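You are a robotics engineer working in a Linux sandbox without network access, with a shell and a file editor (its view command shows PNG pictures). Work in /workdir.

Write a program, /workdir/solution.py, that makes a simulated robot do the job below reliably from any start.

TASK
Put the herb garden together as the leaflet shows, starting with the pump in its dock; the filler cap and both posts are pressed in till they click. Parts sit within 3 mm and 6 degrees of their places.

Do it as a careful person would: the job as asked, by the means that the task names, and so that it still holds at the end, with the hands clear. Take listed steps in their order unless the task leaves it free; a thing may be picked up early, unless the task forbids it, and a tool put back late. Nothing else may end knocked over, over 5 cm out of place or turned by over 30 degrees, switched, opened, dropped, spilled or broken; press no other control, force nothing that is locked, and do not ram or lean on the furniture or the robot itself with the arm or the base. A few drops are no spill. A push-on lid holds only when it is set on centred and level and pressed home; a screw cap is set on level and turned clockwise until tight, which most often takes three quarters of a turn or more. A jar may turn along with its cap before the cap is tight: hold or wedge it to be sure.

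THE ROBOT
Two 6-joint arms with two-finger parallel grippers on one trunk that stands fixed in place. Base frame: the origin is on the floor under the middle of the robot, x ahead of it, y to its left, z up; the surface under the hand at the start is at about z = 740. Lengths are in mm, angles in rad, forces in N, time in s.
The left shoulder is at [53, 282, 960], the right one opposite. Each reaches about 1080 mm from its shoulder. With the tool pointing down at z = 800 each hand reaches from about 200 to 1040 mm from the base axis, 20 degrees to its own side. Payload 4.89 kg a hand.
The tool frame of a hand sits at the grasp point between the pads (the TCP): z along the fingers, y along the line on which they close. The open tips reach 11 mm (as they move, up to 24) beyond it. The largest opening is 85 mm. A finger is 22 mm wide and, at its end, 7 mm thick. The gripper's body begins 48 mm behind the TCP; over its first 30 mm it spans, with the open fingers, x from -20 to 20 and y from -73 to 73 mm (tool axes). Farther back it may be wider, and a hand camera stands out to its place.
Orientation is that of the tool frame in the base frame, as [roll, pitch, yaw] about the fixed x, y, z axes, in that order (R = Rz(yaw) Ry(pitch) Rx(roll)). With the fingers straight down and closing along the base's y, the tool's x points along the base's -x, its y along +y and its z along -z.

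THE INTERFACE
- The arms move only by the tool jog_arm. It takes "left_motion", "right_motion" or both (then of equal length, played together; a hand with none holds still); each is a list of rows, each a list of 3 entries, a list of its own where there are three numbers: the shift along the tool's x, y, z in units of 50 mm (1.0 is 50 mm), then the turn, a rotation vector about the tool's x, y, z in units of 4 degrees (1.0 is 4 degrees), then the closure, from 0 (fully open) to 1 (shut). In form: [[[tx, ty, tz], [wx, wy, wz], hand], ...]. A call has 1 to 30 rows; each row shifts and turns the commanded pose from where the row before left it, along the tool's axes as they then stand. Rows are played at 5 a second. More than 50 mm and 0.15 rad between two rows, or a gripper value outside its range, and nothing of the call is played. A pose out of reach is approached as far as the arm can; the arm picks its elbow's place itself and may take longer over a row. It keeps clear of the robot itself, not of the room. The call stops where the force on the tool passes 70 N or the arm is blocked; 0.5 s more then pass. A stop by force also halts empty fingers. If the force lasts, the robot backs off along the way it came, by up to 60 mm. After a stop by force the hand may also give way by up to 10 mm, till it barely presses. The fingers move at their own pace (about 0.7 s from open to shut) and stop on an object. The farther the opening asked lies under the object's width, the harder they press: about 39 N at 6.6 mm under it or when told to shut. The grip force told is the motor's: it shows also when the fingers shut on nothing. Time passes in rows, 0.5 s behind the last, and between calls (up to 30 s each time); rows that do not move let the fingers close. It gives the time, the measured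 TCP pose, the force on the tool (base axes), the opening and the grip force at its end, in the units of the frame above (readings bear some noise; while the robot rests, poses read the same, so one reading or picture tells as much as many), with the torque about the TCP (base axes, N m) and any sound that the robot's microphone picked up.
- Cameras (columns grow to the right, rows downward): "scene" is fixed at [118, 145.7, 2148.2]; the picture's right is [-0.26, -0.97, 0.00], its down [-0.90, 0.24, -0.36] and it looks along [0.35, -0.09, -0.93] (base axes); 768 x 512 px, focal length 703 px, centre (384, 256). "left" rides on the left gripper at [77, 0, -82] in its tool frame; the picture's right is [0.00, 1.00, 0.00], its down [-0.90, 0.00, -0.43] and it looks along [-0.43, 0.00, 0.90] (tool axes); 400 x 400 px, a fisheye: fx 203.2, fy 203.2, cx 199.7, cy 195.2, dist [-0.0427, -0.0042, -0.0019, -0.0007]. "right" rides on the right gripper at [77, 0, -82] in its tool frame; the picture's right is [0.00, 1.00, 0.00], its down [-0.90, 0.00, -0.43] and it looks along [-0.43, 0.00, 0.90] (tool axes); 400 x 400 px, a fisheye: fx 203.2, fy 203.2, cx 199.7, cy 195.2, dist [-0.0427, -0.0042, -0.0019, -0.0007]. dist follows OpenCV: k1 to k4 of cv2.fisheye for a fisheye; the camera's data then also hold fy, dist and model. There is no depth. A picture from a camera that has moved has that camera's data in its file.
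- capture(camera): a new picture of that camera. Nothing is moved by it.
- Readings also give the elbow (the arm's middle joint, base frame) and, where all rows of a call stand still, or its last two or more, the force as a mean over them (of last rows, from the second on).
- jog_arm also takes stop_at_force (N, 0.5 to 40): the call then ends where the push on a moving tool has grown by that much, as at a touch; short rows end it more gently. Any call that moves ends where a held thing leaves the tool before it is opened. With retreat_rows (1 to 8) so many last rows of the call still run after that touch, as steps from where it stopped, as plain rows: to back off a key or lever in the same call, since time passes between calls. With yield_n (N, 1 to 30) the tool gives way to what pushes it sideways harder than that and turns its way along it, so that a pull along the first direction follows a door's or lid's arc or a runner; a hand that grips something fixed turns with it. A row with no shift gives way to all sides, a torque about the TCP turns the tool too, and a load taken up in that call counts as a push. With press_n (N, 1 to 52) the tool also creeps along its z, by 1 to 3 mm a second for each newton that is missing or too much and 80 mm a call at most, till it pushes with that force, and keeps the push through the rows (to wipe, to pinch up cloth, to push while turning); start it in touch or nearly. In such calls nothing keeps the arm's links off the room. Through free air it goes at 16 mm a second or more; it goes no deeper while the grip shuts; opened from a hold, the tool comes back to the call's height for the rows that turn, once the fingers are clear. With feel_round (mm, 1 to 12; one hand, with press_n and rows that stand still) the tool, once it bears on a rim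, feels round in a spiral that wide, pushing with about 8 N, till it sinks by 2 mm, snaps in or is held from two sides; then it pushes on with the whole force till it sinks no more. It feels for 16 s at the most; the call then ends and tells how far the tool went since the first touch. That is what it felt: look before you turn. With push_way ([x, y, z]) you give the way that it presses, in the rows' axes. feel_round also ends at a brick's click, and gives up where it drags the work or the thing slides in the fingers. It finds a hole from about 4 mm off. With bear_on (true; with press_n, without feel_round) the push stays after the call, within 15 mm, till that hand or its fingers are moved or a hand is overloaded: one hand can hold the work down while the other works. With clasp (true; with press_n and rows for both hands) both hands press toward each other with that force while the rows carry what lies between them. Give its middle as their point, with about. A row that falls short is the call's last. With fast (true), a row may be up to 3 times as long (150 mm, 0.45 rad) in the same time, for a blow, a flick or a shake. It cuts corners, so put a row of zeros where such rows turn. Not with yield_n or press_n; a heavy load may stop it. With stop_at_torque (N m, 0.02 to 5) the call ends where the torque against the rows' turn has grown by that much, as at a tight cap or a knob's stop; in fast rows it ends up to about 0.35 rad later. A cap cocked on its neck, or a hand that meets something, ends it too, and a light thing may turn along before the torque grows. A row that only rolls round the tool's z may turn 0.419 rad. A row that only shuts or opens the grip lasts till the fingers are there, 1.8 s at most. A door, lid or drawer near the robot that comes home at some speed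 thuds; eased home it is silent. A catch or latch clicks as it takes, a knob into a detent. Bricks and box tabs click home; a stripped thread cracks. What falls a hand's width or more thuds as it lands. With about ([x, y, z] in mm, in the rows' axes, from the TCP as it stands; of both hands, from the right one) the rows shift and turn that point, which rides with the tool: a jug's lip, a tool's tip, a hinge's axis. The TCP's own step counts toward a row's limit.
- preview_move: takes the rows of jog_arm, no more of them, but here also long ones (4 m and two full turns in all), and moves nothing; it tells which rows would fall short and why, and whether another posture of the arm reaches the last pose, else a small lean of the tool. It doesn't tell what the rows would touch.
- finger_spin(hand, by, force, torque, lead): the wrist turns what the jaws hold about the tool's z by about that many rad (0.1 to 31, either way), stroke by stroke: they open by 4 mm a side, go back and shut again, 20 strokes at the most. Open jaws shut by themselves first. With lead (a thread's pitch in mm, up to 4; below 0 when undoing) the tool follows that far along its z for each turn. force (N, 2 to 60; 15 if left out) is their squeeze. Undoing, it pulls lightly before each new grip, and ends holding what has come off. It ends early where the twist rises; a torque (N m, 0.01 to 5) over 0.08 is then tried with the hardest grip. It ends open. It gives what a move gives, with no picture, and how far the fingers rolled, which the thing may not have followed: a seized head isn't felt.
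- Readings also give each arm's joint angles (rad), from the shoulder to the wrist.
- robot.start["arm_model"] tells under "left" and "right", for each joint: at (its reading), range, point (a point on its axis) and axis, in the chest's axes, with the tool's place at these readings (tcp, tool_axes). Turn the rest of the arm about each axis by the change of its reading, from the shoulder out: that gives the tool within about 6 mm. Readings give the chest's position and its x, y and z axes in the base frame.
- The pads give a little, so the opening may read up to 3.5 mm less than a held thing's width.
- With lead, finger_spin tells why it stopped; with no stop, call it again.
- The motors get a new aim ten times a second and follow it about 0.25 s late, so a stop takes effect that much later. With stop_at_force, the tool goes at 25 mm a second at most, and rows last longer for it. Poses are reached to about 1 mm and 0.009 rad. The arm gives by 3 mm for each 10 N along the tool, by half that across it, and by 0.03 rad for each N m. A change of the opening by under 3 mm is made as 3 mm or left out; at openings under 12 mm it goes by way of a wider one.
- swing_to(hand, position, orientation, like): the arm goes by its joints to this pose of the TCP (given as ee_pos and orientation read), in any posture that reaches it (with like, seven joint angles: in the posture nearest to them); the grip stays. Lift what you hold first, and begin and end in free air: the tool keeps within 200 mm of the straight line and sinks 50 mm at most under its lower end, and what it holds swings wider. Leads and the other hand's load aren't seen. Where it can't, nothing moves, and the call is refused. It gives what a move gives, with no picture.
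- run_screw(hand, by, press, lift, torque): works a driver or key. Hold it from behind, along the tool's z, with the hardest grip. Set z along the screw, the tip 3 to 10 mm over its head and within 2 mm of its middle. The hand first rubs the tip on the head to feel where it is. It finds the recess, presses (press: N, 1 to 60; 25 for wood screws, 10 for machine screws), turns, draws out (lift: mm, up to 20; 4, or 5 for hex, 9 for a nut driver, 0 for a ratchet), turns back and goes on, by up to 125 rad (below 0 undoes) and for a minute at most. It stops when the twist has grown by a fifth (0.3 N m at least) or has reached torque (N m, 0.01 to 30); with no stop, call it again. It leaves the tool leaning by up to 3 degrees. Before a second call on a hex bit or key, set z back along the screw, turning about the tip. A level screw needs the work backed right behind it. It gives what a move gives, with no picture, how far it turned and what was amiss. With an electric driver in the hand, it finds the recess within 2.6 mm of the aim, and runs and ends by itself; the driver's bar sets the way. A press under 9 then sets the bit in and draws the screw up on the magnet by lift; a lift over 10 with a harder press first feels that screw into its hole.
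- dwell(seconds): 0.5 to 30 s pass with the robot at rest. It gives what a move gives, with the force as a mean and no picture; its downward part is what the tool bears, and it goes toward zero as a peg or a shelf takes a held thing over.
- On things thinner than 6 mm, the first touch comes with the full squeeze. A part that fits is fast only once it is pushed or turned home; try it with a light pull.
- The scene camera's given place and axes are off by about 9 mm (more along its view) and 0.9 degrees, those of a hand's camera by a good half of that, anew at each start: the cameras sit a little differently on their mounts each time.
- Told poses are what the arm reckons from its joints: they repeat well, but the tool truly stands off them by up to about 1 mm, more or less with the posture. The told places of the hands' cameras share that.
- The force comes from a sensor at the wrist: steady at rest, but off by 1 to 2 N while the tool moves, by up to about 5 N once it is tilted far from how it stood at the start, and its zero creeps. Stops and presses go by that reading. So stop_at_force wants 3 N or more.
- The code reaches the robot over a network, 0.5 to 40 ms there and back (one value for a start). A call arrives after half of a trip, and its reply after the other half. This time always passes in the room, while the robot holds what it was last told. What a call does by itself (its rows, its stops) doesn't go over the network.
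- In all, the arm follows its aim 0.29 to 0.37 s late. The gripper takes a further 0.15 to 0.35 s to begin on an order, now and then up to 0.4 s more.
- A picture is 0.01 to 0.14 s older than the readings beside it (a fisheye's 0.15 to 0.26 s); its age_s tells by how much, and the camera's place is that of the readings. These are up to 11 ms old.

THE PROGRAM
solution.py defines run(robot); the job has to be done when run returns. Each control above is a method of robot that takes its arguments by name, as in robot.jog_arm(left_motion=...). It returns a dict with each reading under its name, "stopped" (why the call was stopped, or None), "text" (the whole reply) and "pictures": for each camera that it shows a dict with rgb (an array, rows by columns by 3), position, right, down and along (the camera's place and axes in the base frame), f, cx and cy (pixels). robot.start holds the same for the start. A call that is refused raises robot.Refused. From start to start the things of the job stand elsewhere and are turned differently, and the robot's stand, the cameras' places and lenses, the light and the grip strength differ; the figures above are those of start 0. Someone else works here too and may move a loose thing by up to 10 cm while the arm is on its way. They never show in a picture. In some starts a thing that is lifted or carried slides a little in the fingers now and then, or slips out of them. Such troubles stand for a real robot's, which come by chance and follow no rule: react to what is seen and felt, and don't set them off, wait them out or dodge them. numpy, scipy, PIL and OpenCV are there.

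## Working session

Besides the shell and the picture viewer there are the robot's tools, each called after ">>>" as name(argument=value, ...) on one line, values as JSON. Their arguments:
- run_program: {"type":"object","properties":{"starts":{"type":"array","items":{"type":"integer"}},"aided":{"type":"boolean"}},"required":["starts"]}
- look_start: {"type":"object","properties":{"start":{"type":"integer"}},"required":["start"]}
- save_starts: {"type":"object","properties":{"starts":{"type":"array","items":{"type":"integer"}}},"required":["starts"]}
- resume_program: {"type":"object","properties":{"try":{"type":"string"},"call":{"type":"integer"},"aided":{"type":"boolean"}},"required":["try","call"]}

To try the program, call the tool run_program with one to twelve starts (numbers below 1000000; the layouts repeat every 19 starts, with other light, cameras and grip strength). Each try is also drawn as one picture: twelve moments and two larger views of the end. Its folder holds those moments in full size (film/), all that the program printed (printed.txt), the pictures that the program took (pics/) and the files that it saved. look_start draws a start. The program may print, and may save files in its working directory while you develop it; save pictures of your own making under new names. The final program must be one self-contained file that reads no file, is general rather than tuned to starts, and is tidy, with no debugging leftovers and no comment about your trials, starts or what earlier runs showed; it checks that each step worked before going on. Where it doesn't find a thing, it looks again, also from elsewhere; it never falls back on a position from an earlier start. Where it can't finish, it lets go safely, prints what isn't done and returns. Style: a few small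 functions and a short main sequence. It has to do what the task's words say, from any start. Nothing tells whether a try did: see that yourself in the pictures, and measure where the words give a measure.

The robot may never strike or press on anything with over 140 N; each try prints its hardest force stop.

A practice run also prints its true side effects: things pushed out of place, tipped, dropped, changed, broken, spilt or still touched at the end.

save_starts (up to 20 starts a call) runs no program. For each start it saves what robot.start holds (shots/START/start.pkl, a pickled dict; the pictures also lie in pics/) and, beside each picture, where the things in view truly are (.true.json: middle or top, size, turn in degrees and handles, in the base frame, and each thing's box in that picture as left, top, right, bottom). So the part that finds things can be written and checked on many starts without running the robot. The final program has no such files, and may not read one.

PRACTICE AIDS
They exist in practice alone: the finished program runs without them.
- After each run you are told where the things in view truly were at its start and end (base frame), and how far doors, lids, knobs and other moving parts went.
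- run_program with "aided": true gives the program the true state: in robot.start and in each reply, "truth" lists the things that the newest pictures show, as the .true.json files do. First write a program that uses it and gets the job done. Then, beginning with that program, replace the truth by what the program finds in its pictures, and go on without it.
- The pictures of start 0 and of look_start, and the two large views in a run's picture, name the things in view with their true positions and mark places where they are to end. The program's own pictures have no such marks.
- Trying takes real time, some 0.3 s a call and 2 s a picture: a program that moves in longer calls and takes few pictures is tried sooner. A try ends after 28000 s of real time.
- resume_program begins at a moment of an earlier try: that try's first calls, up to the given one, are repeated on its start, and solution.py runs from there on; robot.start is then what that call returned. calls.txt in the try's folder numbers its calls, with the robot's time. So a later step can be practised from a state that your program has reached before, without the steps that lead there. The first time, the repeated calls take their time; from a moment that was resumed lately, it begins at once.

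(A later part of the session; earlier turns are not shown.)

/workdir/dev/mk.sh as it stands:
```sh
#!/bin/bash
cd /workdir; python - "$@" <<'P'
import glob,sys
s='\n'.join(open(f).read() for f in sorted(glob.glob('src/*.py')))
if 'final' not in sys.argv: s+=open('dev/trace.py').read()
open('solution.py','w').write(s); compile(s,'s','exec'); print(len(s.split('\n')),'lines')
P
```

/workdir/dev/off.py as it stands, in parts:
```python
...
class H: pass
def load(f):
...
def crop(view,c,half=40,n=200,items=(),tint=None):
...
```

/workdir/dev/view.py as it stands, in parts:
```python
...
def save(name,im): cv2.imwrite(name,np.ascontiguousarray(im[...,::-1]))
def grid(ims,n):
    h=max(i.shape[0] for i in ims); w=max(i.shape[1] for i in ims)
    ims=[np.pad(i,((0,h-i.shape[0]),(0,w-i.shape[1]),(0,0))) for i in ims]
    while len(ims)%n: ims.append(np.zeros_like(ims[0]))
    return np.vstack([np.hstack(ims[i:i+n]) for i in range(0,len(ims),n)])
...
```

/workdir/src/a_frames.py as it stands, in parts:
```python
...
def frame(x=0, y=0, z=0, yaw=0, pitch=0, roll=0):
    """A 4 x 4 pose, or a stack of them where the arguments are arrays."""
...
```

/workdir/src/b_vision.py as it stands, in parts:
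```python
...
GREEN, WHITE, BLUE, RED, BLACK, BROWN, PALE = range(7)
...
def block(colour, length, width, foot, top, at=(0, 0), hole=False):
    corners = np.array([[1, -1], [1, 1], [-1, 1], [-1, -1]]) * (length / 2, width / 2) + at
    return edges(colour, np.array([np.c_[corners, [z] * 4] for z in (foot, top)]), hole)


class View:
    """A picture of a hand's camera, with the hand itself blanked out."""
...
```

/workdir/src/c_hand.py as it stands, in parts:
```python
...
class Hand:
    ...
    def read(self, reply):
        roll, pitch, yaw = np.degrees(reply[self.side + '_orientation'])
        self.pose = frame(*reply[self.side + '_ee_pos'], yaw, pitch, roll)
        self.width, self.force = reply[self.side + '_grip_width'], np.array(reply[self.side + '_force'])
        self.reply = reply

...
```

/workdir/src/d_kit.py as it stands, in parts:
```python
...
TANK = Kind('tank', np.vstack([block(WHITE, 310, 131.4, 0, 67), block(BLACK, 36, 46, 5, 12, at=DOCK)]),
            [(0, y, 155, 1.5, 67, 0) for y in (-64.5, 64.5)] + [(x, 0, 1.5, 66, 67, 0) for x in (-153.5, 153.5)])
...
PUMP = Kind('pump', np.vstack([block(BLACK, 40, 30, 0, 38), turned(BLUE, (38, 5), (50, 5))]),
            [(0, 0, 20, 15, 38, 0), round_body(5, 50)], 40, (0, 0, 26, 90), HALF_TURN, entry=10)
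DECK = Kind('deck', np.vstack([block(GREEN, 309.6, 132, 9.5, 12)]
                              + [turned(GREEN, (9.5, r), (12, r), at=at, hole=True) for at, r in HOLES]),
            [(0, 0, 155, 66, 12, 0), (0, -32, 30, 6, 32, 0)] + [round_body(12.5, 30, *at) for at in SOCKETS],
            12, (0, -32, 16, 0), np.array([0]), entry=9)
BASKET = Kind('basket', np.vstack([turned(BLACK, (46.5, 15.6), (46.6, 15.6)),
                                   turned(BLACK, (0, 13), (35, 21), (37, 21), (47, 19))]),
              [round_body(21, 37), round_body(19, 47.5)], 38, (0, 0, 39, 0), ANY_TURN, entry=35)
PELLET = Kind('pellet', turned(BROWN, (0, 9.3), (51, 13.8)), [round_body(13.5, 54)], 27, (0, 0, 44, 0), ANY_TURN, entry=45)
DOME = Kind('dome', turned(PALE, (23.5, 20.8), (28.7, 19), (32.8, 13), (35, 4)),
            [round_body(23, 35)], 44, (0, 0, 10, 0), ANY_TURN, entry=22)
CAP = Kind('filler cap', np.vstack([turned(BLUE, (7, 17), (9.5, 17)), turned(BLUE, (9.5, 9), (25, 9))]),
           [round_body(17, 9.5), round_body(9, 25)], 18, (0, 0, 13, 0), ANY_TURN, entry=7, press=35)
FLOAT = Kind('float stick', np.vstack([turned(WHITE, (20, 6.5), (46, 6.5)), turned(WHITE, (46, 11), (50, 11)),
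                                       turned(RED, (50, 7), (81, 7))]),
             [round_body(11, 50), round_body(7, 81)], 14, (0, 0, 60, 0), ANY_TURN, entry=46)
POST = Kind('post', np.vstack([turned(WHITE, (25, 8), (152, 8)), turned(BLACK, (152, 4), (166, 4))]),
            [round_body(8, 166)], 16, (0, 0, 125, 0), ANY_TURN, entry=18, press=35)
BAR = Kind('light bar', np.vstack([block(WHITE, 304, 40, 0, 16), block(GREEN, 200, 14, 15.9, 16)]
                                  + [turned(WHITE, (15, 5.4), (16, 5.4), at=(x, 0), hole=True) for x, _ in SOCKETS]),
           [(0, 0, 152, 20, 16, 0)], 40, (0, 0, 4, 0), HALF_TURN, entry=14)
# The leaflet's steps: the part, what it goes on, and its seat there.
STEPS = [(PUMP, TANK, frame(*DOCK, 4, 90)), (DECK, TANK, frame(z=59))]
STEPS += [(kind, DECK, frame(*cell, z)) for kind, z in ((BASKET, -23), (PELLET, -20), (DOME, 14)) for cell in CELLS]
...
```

```bash
cd /workdir && grep -v "look_from\| pic " runs/009_start0/trace.txt | cut -c1-260 | head -70
```

```text
  #1 t3 r run/find_bases/move n11 [ 400.  -290.5 1059.5   -0.    -0.    -0. ] w85.1 F[-0.2 -0.7  0.7]   
  #2 t5 l run/find_bases/move n6 [ 700.3  149.7 1059.6   -0.    -0.     0.1] w85.1 F[-0.3  0.2 -0.2]   
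CALIBRATE left [5.83, -1.32, -1.33, -0.07, -0.29, -0.18] [702.02, 248.92, 744.0, 2.37, -0.0, 0.0] true-est [-0.   0.1  0. ] tilt 0 yaw 0.6
SURVEY 
    pump [564.  415.4 744.    0.4] true-est [ 1.  -0.4  0. ] tilt 0 yaw 2.6
    filler cap [635.8 418.3 744.    0. ] -
    float stick [703.9 421.  744.    0. ] true-est [ 0.1 -0.  -0.5] tilt 0
    post [827.6 426.6 744.    0. ] -
    post [768.2 423.6 744.    0. ] -
    light bar [695.9 368.1 744.    2.3] true-est [ 1.1 -1.1  0. ] tilt 0 yaw 0.7
CALIBRATE right [-1.7, -2.43, -0.82, -0.22, -0.17, -0.72] [744.92, -13.65, 740.0, -89.96, -0.0, 0.0] -
SURVEY 
    basket [ 818.3 -233.1  744.     0. ] true-est [-0.3  0.1  0.2] tilt 0
    basket [ 569.8 -220.5  744.     0. ] true-est [1.2 0.5 0.2] tilt 0
    basket [ 753.  -271.1  744.     0. ] true-est [0.  1.1 0.2] tilt 0
    basket [ 679.4 -251.2  744.     0. ] true-est [0.6 0.2 0.2] tilt 0
    pellet [ 596. -337.  744.    0.] true-est [1. 1. 0.] tilt 0
    pellet [ 676.  -339.5  744.     0. ] true-est [1.  0.5 0. ] tilt 0
    pellet [ 727.1 -352.2  744.     0. ] true-est [-0.1  1.2  0. ] tilt 0
    pellet [ 841.5 -373.3  744.     0. ] true-est [-0.5  1.3  0. ] tilt 0
    dome [ 673.4 -428.   744.     0. ] true-est [ 0.6  1.  -0.5] tilt 0
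    dome [ 753.5 -430.9  744.     0. ] true-est [ 0.5  1.9 -0.5] tilt 0
    dome [ 838.  -449.8  744.     0. ] true-est [-1.   1.8 -0.5] tilt 0
    dome [ 593.2 -424.9  744.     0. ] true-est [ 0.8  0.9 -0.5] tilt 0
  #33 t79 r take/travel/move n16 [ 400.  -289.4 1060.    -0.1   -0.1    0.1] w85.1 F[ 0.2 -0.6  0.7]   
  #34 t84 l take/travel/move n23 [564.7 414.  838.5  90.5 -10.1  -0.1] w50.3 F[ 0.5 -0.2  0. ]   
CONFIRM pump [564.5 415.1 744.    2.5] m0.84 true-est [ 0.5 -0.1  0. ] tilt 0 yaw 0.5
  #36 t85 l install/take/move n3 [564.4 413.  828.3  92.6 -10.1  -0.1] w50.3 F[ 0.2  0.  -0.5]   
  #37 t88 l install/take/creep n6 [564.5 413.  793.9  92.6 -10.1  -0.1] w50.3 F[ 0.2  0.1 -0.3]   
CONFIRM pump [564.4 415.6 744.    2.6] m0.85 true-est [ 0.6 -0.6  0. ] tilt 0 yaw 0.4
  #39 t90 l install/take/grip n1 [564.5 413.  794.   92.6 -10.1  -0.1] w40.0 F[0.1 0.1 0. ]   
  #40 t91 l install/take/move n6 [564.2 412.9 930.1  92.6 -10.1  -0.1] w40.0 F[ 0.2  0.2 -1.3] HELD true-est [-0.1 -0.5 -0.1] tilt 0 yaw 0.4  
  #41 t98 l put/travel/move n30 [ 754.8 -138.7  818.8  -89.9   -9.9   -0. ] w40.0 F[ 0.   0.2 -0.9] HELD true-est [0.2 0.2 0.2] tilt 0 yaw -0.1  
  #42 t99 l put/travel/move n1 [ 755.1 -137.6  818.7  -89.9  -10.    -0. ] w40.0 F[-0.3  0.4 -1. ] HELD true-est [-0.1  0.2  0.3] tilt 0 yaw -0.1  
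  #44 t100 l install/put/move n3 [ 755.3 -137.8  809.1  -90.3  -10.3   -0.1] w40.0 F[-0.1 -0.4 -0.4] HELD true-est [-0.2  0.5 -0.1] tilt 0 yaw 0.3  
  #45 t102 l install/put/creep n5 [ 756.6 -137.5  797.   -90.3  -10.3   -0.1] w40.0 F[ 0.  -0.8  0.1] HELD true-est [-0.5  0.2 -0. ] tilt 0 yaw 0.3 STOP stopped in row 3 (left hand): the force on the tool changed by as much as was asked; the c 
  #46 t103 l install/put/grip n1 [ 756.6 -137.5  797.   -90.3  -10.3   -0.1] w50.0 F[-0.3 -0.1 -0.3]   
  #47 t104 l install/put/move n4 [ 756.7 -137.7  847.   -90.3  -10.3   -0.1] w50.0 F[-0.2 -0.2 -0.7]   
  #49 t106 l install/put/move n5 [ 757.4 -136.8  930.2  -90.3   -9.9    0.1] w50.0 F[ 0.  -0.4 -1. ]   
INSTALL pump believed-goal [ 0.2 -0.3  3. ] goal: true-est [-0.3  0.1  3. ] tilt 0 yaw 0.2 base [745.8 -13.  740.  -90.2]
  #50 t111 l take/travel/move n20 [703.4 217.6 820.9   2.3  -0.    0. ] w21.8 F[ 0.2  0.5 -0.2]   
CONFIRM deck [702.3 248.9 744.    2.5] m0.87 true-est [-0.3  0.1  0. ] tilt 0 yaw 0.5
  #52 t112 l install/take/move n3 [703.5 217.  811.2   2.3  -0.    0. ] w21.8 F[0.3 0.2 0.2]   
  #53 t113 l install/take/creep n5 [703.7 217.1 800.    2.3  -0.    0.1] w21.8 F[0.7 0.  0.7]  STOP stopped in row 3 (left hand): the force on the tool changed by as much as was asked; the c 
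TROUBLE install the fingers met something beside the deck
Traceback (most recent call last):
  File "solution.py", line 706, in run
    try: _run(robot)
         ~~~~^^^^^^^
  File "solution.py", line 645, in run
    bench.install(kind, bench.bases[base], seat)
    ~~~~~~~~~~~~~^^^^^^^^^^^^^^^^^^^^^^^^^^^^^^^
  File "solution.py", line 688, in _g
    try: r=f(s,*a,**k)
           ~^^^^^^^^^^
  File "solution.py", line 636, in install
    self.take(hand, thing, grasp)
    ~~~~~~~~~^^^^^^^^^^^^^^^^^^^^
  File "solution.py", line 591, in take
    raise Trouble(f'the fingers met something beside the {kind.name}')
<run_path>.Trouble: the fingers met something beside the deck

real 59.48322153091431 cpu 15.011664452
```

```bash
cd /workdir && cat >> dev/off.py <<'E'
def runlog(d):
    L=pickle.load(open(f'/workdir/runs/{d}/log.pkl','rb')); final={l['side']:l['mount'] for l in L}; hands={s:H() for s in final}
    class Lazy(dict):
        def __missing__(l,k):
            h=hands[l['side']]; h.mount=final[l['side']]; h.pose,h.width=l['pose'],l['width']; return View(h,l['pic'])
    return [Lazy(l) for l in L]
KINDS={k.name:k for k in (TANK,PUMP,DECK,BASKET,PELLET,DOME,CAP,FLOAT,POST,BAR)}
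E
python - <<'E'
exec(open('/workdir/dev/off.py').read())
L=runlog('009_start0'); d=[t[1] for t in L[-1]['things'] if t[0]=='deck'][0]
tab=block(GREEN,60,12,12,32,at=(0,-36))
save('/workdir/tmp/a.png',grid([crop(L[i]['view'],(d@frame(0,-34,22))[:3,3],50,330,[(tab,d)]) for i in (1,2,3,len(L)-1)],4))
E
```

```text
(no output)
```

View /workdir/tmp/a.png

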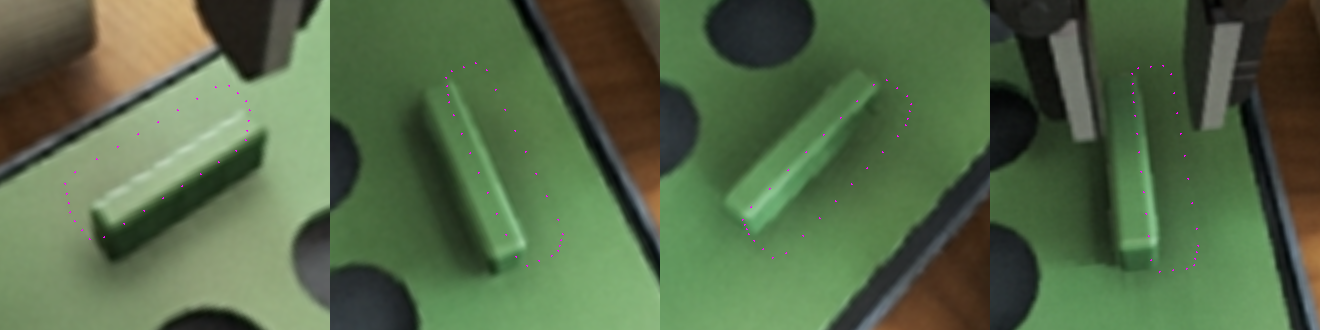

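```bash
cd /workdir && sed -i 's/(0, -32, 30, 6, 32, 0)/(0, -26, 30, 6, 32, 0)/; s/(0, -32, 16, 0)/(0, -26, 16, 0)/; s/frame(\*DOCK, 4, 90)/frame(*DOCK, 7, 90)/' src/d_kit.py && dev/mk.sh
```

```text
709 lines
```

>>> run_program(starts=[0], aided=true)

```text
start 0: the program ran to its end; ended at 669 s after 344 calls; force stops 0; side effects: none; picture: runs/010_start0/film.png
truly, at the start (base frame, mm): water pump middle [565.0, 415.0, 769.0], turned 3.0 degrees; grow deck middle [702.0, 249.0, 760.0], turned 3.0 degrees; grow basket middle [571.0, -220.0, 768.0], turned 114.0 degrees; peat pellet middle [597.0, -336.0, 771.0], turned -92.0 degrees; sprout dome middle [594.0, -424.0, 761.0], turned -92.0 degrees; grow basket middle [680.0, -251.0, 768.0], turned -92.0 degrees; peat pellet middle [677.0, -339.0, 771.0], turned -92.0 degrees; sprout dome middle [674.0, -427.0, 761.0], turned -92.0 degrees; grow basket middle [753.0, -270.0, 768.0], turned 92.0 degrees; peat pellet middle [727.0, -351.0, 771.0], turned 152.0 degrees; sprout dome middle [754.0, -429.0, 761.0], turned -92.0 degrees; grow basket middle [818.0, -233.0, 768.0], turned -51.0 degrees; peat pellet middle [841.0, -372.0, 771.0], turned -104.0 degrees; sprout dome middle [837.0, -448.0, 761.0], turned -111.0 degrees; float stick middle [704.0, 421.0, 784.0], turned -87.0 degrees; light bar middle [697.0, 367.0, 752.0], turned 3.0 degrees
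truly, at the end (base frame, mm): grow deck middle [741.0, -12.0, 816.0], turned -87.0 degrees; grow basket middle [760.0, 74.0, 801.0], turned 148.0 degrees; peat pellet middle [761.0, 72.0, 807.0], turned -26.0 degrees; sprout dome middle [760.0, 73.0, 833.0], turned 40.0 degrees; grow basket middle [763.0, 17.0, 801.0], turned -45.0 degrees; peat pellet middle [763.0, 17.0, 807.0], turned -15.0 degrees; sprout dome middle [763.0, 17.0, 833.0], turned 11.0 degrees; grow basket middle [765.0, -39.0, 801.0], turned 151.0 degrees; peat pellet middle [767.0, -40.0, 807.0], turned -137.0 degrees; sprout dome middle [770.0, -48.0, 837.0], turned 62.0 degrees; grow basket middle [768.0, -94.0, 801.0], turned 26.0 degrees; peat pellet middle [769.0, -94.0, 807.0], turned -23.0 degrees; sprout dome middle [768.0, -94.0, 833.0], turned 62.0 degrees; float stick middle [700.0, 85.0, 808.0], turned -98.0 degrees; light bar middle [763.0, -11.0, 972.0], turned -87.0 degrees; filler cap middle [710.0, -114.0, 819.0], turned -156.0 degrees
```

```bash
cd /workdir && grep -A400 "INSTALL pump" runs/010_start0/trace.txt | grep "INSTALL\|CONFIRM\|put/creep\|press\|take/grip\|CALIB\|TROUB\|Error\|real" | sed 's/STOP stopped in row.*the c /STOP/; s/install\///' | cut -c1-230
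```

```text
INSTALL pump believed-goal [0.9 0.  0.2] goal: true-est [0.1 0.5 0. ] tilt 0 yaw 0.3 base [745.5 -13.5 740.  -90.3]
CONFIRM deck [702.2 248.8 744.    2.3] m0.88 true-est [-0.2  0.2  0. ] tilt 0 yaw 0.7
CONFIRM deck [702.4 248.7 744.    2.4] m0.87 true-est [-0.4  0.3  0. ] tilt 0 yaw 0.6
  #55 t116 l take/grip n1 [702.9 222.5 784.4   2.4  -0.2  -0.1] w11.8 F[0.1 0.  1. ]   
  #60 t125 l put/creep n4 [719.1 -12.7 840.3 -90.2  -0.2   0.1] w11.8 F[-0.2 -0.2 -1.6] HELD true-est [-0.1 -0.6  0.1] tilt 0 yaw 0.2 STOP
INSTALL deck believed-goal [-0.3  0.1  0.9] goal: true-est [-0.5 -0.5  1. ] tilt 0 yaw 0.3 base [745.5 -13.5 740.  -90.3]
CALIBRATE right [-1.72, -2.67, -0.93, -0.32, -0.06, -0.82] [745.54, -14.17, 799.94, -90.08, -0.06, 0.09] true-est [-0.5  0.1  0.1] tilt 0 yaw 0.1
CONFIRM basket [ 571.7 -219.2  744.     0. ] m0.81 true-est [-0.7 -0.8  0.2] tilt 0
CONFIRM basket [ 571.4 -219.6  744.     0. ] m0.87 true-est [-0.4 -0.4  0.2] tilt 0
  #79 t160 r take/grip n1 [ 569.8 -219.8  807.9   10.    -9.9    0.2] w36.6 F[0.3 0.2 0.5]   
  #84 t169 r put/creep n7 [766.1  69.4 840.9  39.9 -10.   -0.4] w36.6 F[ 0.6 -0.3  0.7] HELD true-est [-0.5 -0.2  0.2] tilt 0 STOP stopped in row 6 (right hand): the force on the tool changed by as much as was asked; the  
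INSTALL basket believed-goal [0.  0.  0.1] goal: true-est [-0.6 -0.1  0.4] tilt 0 base [745.5 -13.9 799.9 -90. ]
CONFIRM basket [ 679.6 -250.6  744.     0. ] m0.75 true-est [ 0.4 -0.4  0.2] tilt 0
CONFIRM basket [ 679.6 -250.6  744.     0. ] m0.80 true-est [ 0.4 -0.4  0.2] tilt 0
  #94 t182 r take/grip n1 [ 679.9 -250.3  805.9   -0.     0.1    0.1] w38.1 F[-0.2 -1.   1.1]   
  #99 t191 r put/creep n7 [767.3  13.8 838.9  59.9  -0.1  -0.1] w36.3 F[ 0.  -0.6  1.2] HELD true-est [-0.3  0.4  0.3] tilt 0 STOP stopped in row 7 (right hand): the force on the tool changed by as much as was asked; the  
INSTALL basket believed-goal [ 0.6 -0.   0.1] goal: true-est [0.3 0.3 0.3] tilt 0 base [744.7 -14.3 799.9 -90. ]
CONFIRM basket [ 753.1 -269.9  744.     0. ] m0.80 true-est [-0.1 -0.1  0.2] tilt 0
CONFIRM basket [ 753.  -270.2  744.     0. ] m0.84 true-est [0.  0.2 0.2] tilt 0
  #109 t204 r take/grip n1 [ 753.3 -269.8  805.7    0.1    0.3   -0.2] w38.1 F[ 0.4 -0.3  0.5]   
  #114 t213 r put/creep n7 [767.6 -42.2 838.9  50.   -0.   -0.1] w38.1 F[-0.2 -0.6  1.8] HELD true-est [-0.6  0.3  0.1] tilt 0 STOP stopped in row 6 (right hand): the force on the tool changed by as much as was asked; the  
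INSTALL basket believed-goal [ 0.8 -0.4  0.2] goal: true-est [ 1.1 -0.1  0.2] tilt 0 base [744.8 -13.9 799.9 -89.9]
CONFIRM basket [ 818.3 -232.3  744.     0. ] m0.73 true-est [-0.3 -0.7  0.2] tilt 0
CONFIRM basket [ 818.4 -232.4  744.     0. ] m0.70 true-est [-0.4 -0.6  0.2] tilt 0
  #124 t226 r take/grip n1 [ 818.  -232.6  806.1  -20.1   -0.1   -0. ] w36.6 F[ 0.5 -1.1  0.4]   
  #129 t236 r put/creep n7 [767.3 -98.5 839.   59.9  -0.2  -0.3] w36.6 F[ 0.  -0.5  1.4] HELD true-est [-0.7 -0.7  0.3] tilt 0 STOP stopped in row 6 (right hand): the force on the tool changed by as much as was asked; the  
INSTALL basket believed-goal [ 0.8 -0.1 -0.2] goal: true-est [ 0.  -0.8  0.2] tilt 0 base [745.1 -14.1 799.9 -90.1]
CONFIRM pellet [ 597.4 -336.5  744.     0. ] m0.93 true-est [-0.4  0.5  0. ] tilt 0
CONFIRM pellet [ 599.2 -336.   744.     0. ] m0.88 true-est [-2.2  0.   0. ] tilt 0
  #140 t251 r take/grip n1 [ 597.  -335.5  813.5  -10.4  -10.1    0.3] w26.3 F[ 0.3 -0.6  0.1]   
  #145 t260 r put/creep n8 [766.2  68.  849.7  49.8 -10.2   0.1] w26.3 F[-0.3  0.   1.6] HELD true-est [-1.6 -1.8 -0.2] tilt 1 STOP stopped in row 7 (right hand): the force on the tool changed by as much as was asked; the  
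INSTALL pellet believed-goal [ 0.2 -0.2  0.3] goal: true-est [-1.4 -2.1  0.1] tilt 0 base [745.4 -13.9 799.9 -90. ]
CONFIRM pellet [ 677.5 -339.2  744.     0. ] m0.95 true-est [-0.5  0.2  0. ] tilt 0
CONFIRM pellet [ 677.3 -338.4  744.     0. ] m0.88 true-est [-0.3 -0.6  0. ] tilt 0
  #156 t275 r take/grip n1 [ 677.4 -338.5  811.5  -10.2   -0.3   -0.3] w26.6 F[ 0.1 -0.7  1.2]   
  #161 t284 r put/creep n8 [767.1  13.5 848.4  60.2  -0.4   0.1] w26.6 F[-0.2 -0.7  2.3] HELD true-est [-0.  -0.5  0.1] tilt 0 STOP stopped in row 7 (right hand): the force on the tool changed by as much as was asked; the  
INSTALL pellet believed-goal [-0.1 -0.2  1. ] goal: true-est [-0.  -0.8  0.1] tilt 0 base [745.1 -14.2 799.9 -90. ]
CONFIRM pellet [ 727.5 -351.3  744.     0. ] m0.94 true-est [-0.5  0.3  0. ] tilt 0
CONFIRM pellet [ 727.9 -351.6  744.     0. ] m0.89 true-est [-0.9  0.6  0. ] tilt 0
  #171 t297 r take/grip n1 [ 727.8 -350.9  812.1  -10.1   -0.     0.1] w26.3 F[-0.3 -0.9  1.1]   
  #176 t306 r put/creep n8 [767.1 -42.2 848.5  50.2   0.1  -0.3] w26.3 F[-0.2 -0.8  1.6] HELD true-est [-0.3 -0.7  0.6] tilt 1 STOP stopped in row 7 (right hand): the force on the tool changed by as much as was asked; the  
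INSTALL pellet believed-goal [ 0.3 -0.1  0.4] goal: true-est [-0.1 -0.7 -0. ] tilt 0 base [745.1 -14.3 799.9 -89.9]
CONFIRM pellet [ 841.9 -372.2  744.     0. ] m0.78 true-est [-0.9  0.2  0. ] tilt 0
CONFIRM pellet [ 841.9 -372.6  744.     0. ] m0.76 true-est [-0.9  0.6  0. ] tilt 0
  #186 t319 r take/grip n1 [ 839.6 -371.6  813.2  -20.4  -10.1    0.2] w26.6 F[-0.2 -0.7  1.1]   
  #191 t328 r put/creep n8 [765.7 -99.  850.   60.  -10.   -0.3] w26.6 F[0.1 0.1 2.1] HELD true-est [-1.1 -1.   0.2] tilt 1 STOP stopped in row 7 (right hand): the force on the tool changed by as much as was asked; the  
INSTALL pellet believed-goal [0.2 0.5 0.7] goal: true-est [ 0.1 -0.4 -0.1] tilt 0 base [744.7 -13.6 799.9 -89.9]
CONFIRM dome [ 594.1 -425.1  744.     0. ] m0.92 true-est [-0.1  1.1 -0.5] tilt 0
CONFIRM dome [ 594.7 -425.3  744.     0. ] m0.84 true-est [-0.7  1.3 -0.5] tilt 0
  #201 t345 r take/grip n1 [ 593.4 -423.7  777.9  -70.   -10.     0.1] w42.2 F[-1.2 -0.8  2.8]   
  #206 t355 r put/creep n6 [765.6  71.9 858.4  60.3  -9.8  -0.2] w42.2 F[-0.1  0.5  1.7] HELD true-est [-0.6 -1.5  0. ] tilt 0 STOP stopped in row 3 (right hand): the force on the tool changed by as much as was asked; the  
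  #207 t362 r put/press n2 [768.2  71.1 848.6  60.2 -10.    0.2] w45.5 F[ 0.4 -0.1  0.8] HELD true-est [-1.1 -1.8  0.8] tilt 0 STOP stopped in row 2 (right hand): it sank and bears again, or is held from two sides; the com 
INSTALL dome believed-goal [ 2.1 -0.5  0.8] goal: true-est [ 1.1 -2.3  1.6] tilt 0 base [745.3 -10.8 799.9 -89.8]
CONFIRM dome [ 674.8 -427.6  744.     0. ] m0.94 true-est [-0.8  0.6 -0.5] tilt 0
CONFIRM dome [ 674.4 -427.6  744.     0. ] m0.81 true-est [-0.4  0.6 -0.5] tilt 0
  #217 t377 r take/grip n1 [ 672.  -425.   778.4  -39.9  -20.    -0.1] w42.2 F[ 0.  -0.3 -0.2]   
  #222 t387 r put/creep n6 [765.5  15.8 858.8  60.1 -20.2  -0.2] w42.2 F[0.8 1.  1.7] HELD true-est [-0.3 -0.9  0.1] tilt 0 STOP stopped in row 4 (right hand): the force on the tool changed by as much as was asked; the  
  #223 t404 r put/press n2 [763.   13.5 858.3  58.4 -20.4  -1. ] w42.2 F[ 7.3 -1.8  8.1] HELD true-est [-1.2 -0.5 -0.4] tilt 4  
INSTALL dome believed-goal [-1.5 -2.5 10. ] goal: true-est [-1.9 -4.9  1.6] tilt 0 base [745.1  -9.2 799.9 -89.7]
CONFIRM dome [ 754.4 -430.8  744.     0. ] m0.92 true-est [-0.4  1.8 -0.5] tilt 0
CONFIRM dome [ 754.9 -430.7  744.     0. ] m0.84 true-est [-0.9  1.7 -0.5] tilt 0
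  #233 t420 r take/grip n1 [ 752.4 -427.8  778.8  -49.8  -19.9   -0.2] w41.1 F[-0.7 -0.4 -0.4]   
  #238 t430 r put/creep n6 [766.9 -39.6 859.4 100.3 -19.9  -0.4] w41.1 F[0.4 0.3 2. ] HELD true-est [ 0.7 -2.2 -0.1] tilt 0 STOP stopped in row 4 (right hand): the force on the tool changed by as much as was asked; the  
  #239 t447 r put/press n2 [768.  -45.6 858.2  98.8 -20.8   0.1] w41.1 F[-3.1  3.   8.1] HELD true-est [ 0.7 -2.5  0. ] tilt 2  
INSTALL dome believed-goal [ 1.7 -5.7  9.5] goal: true-est [  5.5 -15.4   5.5] tilt 20 base [743.5  -7.7 799.9 -89.8]
CONFIRM dome [ 838.3 -450.2  744.     0. ] m0.88 true-est [-67.3 399.2  75.5] tilt 20
CONFIRM dome [ 836.3 -450.4  744.     0. ] m0.88 true-est [ 0.7  2.4 -0.5] tilt 0
  #250 t466 r take/grip n1 [ 834.5 -446.9  778.1  -70.1  -20.2   -0.2] w41.1 F[-0.8 -0.4  2.9]   
  #255 t477 r put/creep n6 [767.4 -99.5 857.4 100.1 -20.3  -0. ] w41.1 F[0.5 0.2 2.1] HELD true-est [ 0.3 -2.4  0.2] tilt 0 STOP stopped in row 4 (right hand): the force on the tool changed by as much as was asked; the  
  #256 t483 r put/press n2 [768.  -97.4 849.1 100.1 -20.2  -0.1] w44.4 F[0.1 0.1 2.3] HELD true-est [ 0.6 -2.5  0.5] tilt 0 STOP stopped in row 2 (right hand): it sank and bears again, or is held from two sides; the com 
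INSTALL dome believed-goal [1.2 2.9 0.9] goal: true-est [1.9 0.4 1.4] tilt 0 base [744.  -12.4 799.9 -89.9]
CONFIRM filler cap [636.1 417.2 744.    0. ] m0.75 -
CONFIRM filler cap [636.2 417.2 744.    0. ] m0.71 -
  #267 t502 l take/grip n1 [635.  414.8 783.3  69.9  -9.8  -0.1] w17.8 F[ 0.8  1.1 -0.3]   
  #272 t510 l put/creep n4 [ 706.2 -112.3  850.4   -0.2   -9.7    0.3] w17.8 F[-1.3  1.2 -0.3] HELD - STOP
  #273 t517 l put/press n2 [ 708.5 -112.5  845.1    0.2  -10.9   -0.3] w17.8 F[-1.2  1.   0.5] HELD - STOP stopped in row 2 (left hand): it sank and bears again, or is held from two sides; the comm 
INSTALL filler cap believed-goal [ 2.8 -0.6  0.9] goal: - base [745.4 -12.3 799.9 -90.2]
CONFIRM float stick [703.5 421.1 744.    0. ] m0.51 true-est [ 0.5 -0.1 -0.5] tilt 0
CONFIRM float stick [702.2 420.9 744.    0. ] m0.53 true-est [ 1.8  0.1 -0.5] tilt 0
  #284 t532 l take/grip n1 [702.2 420.9 828.4   0.   -0.2  -0.1] w14.1 F[ 0.6  0.7 -0.7]   
  #289 t540 l put/creep n8 [708.1  89.4 895.7  -9.5  -0.1   0. ] w14.1 F[0.6 0.3 0.4] HELD true-est [ 2.  -1.4  0.2] tilt 0 STOP
  #290 t555 l put/press n2 [697.3  84.7 852.4  -9.4  -1.1   0.2] w14.1 F[8.6 2.  6.1] HELD true-est [ 2.  -0.7  0.5] tilt 1  
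INSTALL float stick believed-goal [-9.4 -4.   2.2] goal: true-est [-7.9 -4.9  1.7] tilt 0 base [745.1 -10.7 799.9 -89.4]
CONFIRM post [766.2 423.8 744.    0. ] m0.65 -
CONFIRM post [764.8 423.2 744.    0. ] m0.61 -
  #301 t570 l take/grip n1 [760.2 422.1 895.3  10.1 -20.4  -0.1] w15.5 F[ 0.6  0.5 -0.1]   
  #306 t579 l put/creep n5 [ 765.5 -140.3  965.5  -38.2  -20.5    0.1] w15.5 F[0.  0.7 0.3] HELD - STOP
  #307 t596 l put/press n2 [ 766.1 -140.7  964.5  -39.   -20.4   -0. ] w15.5 F[-0.4  0.7  6. ] HELD -  
INSTALL post believed-goal [-0.4 -0.1  1.1] goal: - base [743.8 -10.4 799.9 -88.1]
CONFIRM post [829.1 427.  744.    0. ] m0.79 -
CONFIRM post [829.2 426.7 744.    0. ] m0.65 -
  #317 t612 l take/grip n1 [829.5 426.7 894.3  10.3   0.1   0.2] w15.5 F[ 0.4  0.7 -0.7]   
  #322 t619 l put/creep n5 [756.6 124.1 964.8  -7.7  -0.1   0. ] w15.5 F[0.7 0.7 0.1] HELD - STOP
  #323 t637 l put/press n2 [757.5 123.6 963.4  -8.1   0.2   0.2] w15.5 F[-0.5  0.7  7.1] HELD -  
INSTALL post believed-goal [0.6 0.  1.3] goal: - base [740.1 -10.6 799.9 -87.6]
CONFIRM light bar [697.2 367.8 744.    2.5] m0.96 true-est [-0.2 -0.8  0. ] tilt 0 yaw 0.5
CONFIRM light bar [695.7 367.6 744.    2.4] m0.95 true-est [ 1.3 -0.6  0. ] tilt 0 yaw 0.6
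  #333 t650 l take/grip n1 [694.6 367.9 771.8   2.3  -9.9  -0. ] w40.0 F[0.3 0.2 1.6]   
  #338 t660 l put/creep n5 [762.4  -8.4 992.2 -87.4  -9.9   0.3] w40.0 F[0.5 0.6 0.3] HELD true-est [ 0.5 -1.5 -0.4] tilt 0 yaw 0.4 STOP
INSTALL light bar believed-goal [ 0.7 -0.   0.4] goal: true-est [ 1.1 -1.5  0. ] tilt 0 yaw 0.4 base [740.2 -10.7 799.9 -87.4]
real 438.6333589553833 cpu 27.697516182
```

View /workdir/runs/010_start0/film.png

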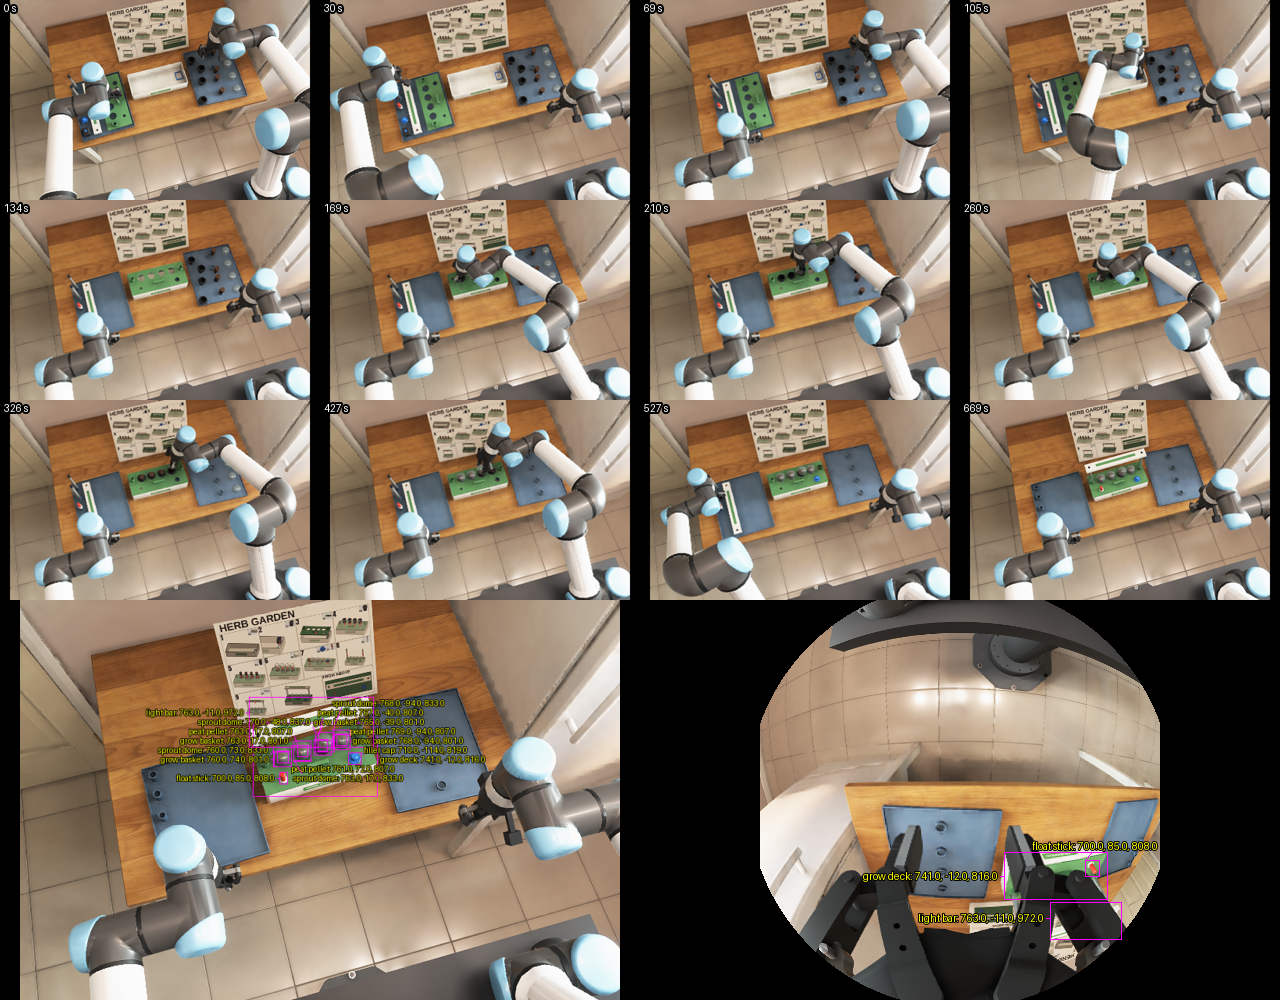

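```bash
cd /workdir && ls runs/010_start0 | head; sed -n '272,274p;306,308p' runs/010_start0/calls.txt | cut -c1-500
```

```text
calls.txt
film
film.png
log.pkl
pics
printed.txt
solution.py
trace.txt
272 510.1 s jog_arm
273 517.3 s jog_arm
274 518.5 s jog_arm
306 579.2 s jog_arm
307 596.5 s jog_arm
308 598.1 s jog_arm
```

```bash
cd /workdir && wc -l src/* dev/* && cat dev/mk.sh
```

```text
    49 src/a_frames.py
   148 src/b_vision.py
   104 src/c_hand.py
    67 src/d_kit.py
    90 src/e_plan.py
   186 src/f_bench.py
    44 dev/base0.py
     4 dev/cal.pkl
     9 dev/col.py
    34 dev/collect.py
  2022 dev/domecol.pkl
    18 dev/e1.py
    45 dev/e2.py
    43 dev/e3.py
    41 dev/e4.py
    64 dev/fit1.py
    11 dev/fit2.py
    24 dev/fit3.py
   194 dev/found.pkl
     7 dev/mk.sh
    78 dev/off.py
     7 dev/room.py
    29 dev/sfm.py
    10 dev/shapes.py
    25 dev/t1.py
    15 dev/t2.py
    23 dev/t3.py
     9 dev/t4.py
    13 dev/t5.py
     8 dev/t6.py
    21 dev/t7.py
    14 dev/t8.py
    26 dev/t9.py
     1 dev/tanks.pkl
    22 dev/tanks.py
    59 dev/trace.py
    14 dev/v3.py
    20 dev/view.py
  3598 total
#!/bin/bash
cd /workdir; python - "$@" <<'P'
import glob,sys
s='\n'.join(open(f).read() for f in sorted(glob.glob('src/*.py')))
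if 'final' not in sys.argv: s+=open('dev/trace.py').read()
open('solution.py','w').write(s); compile(s,'s','exec'); print(len(s.split('\n')),'lines')
P
```

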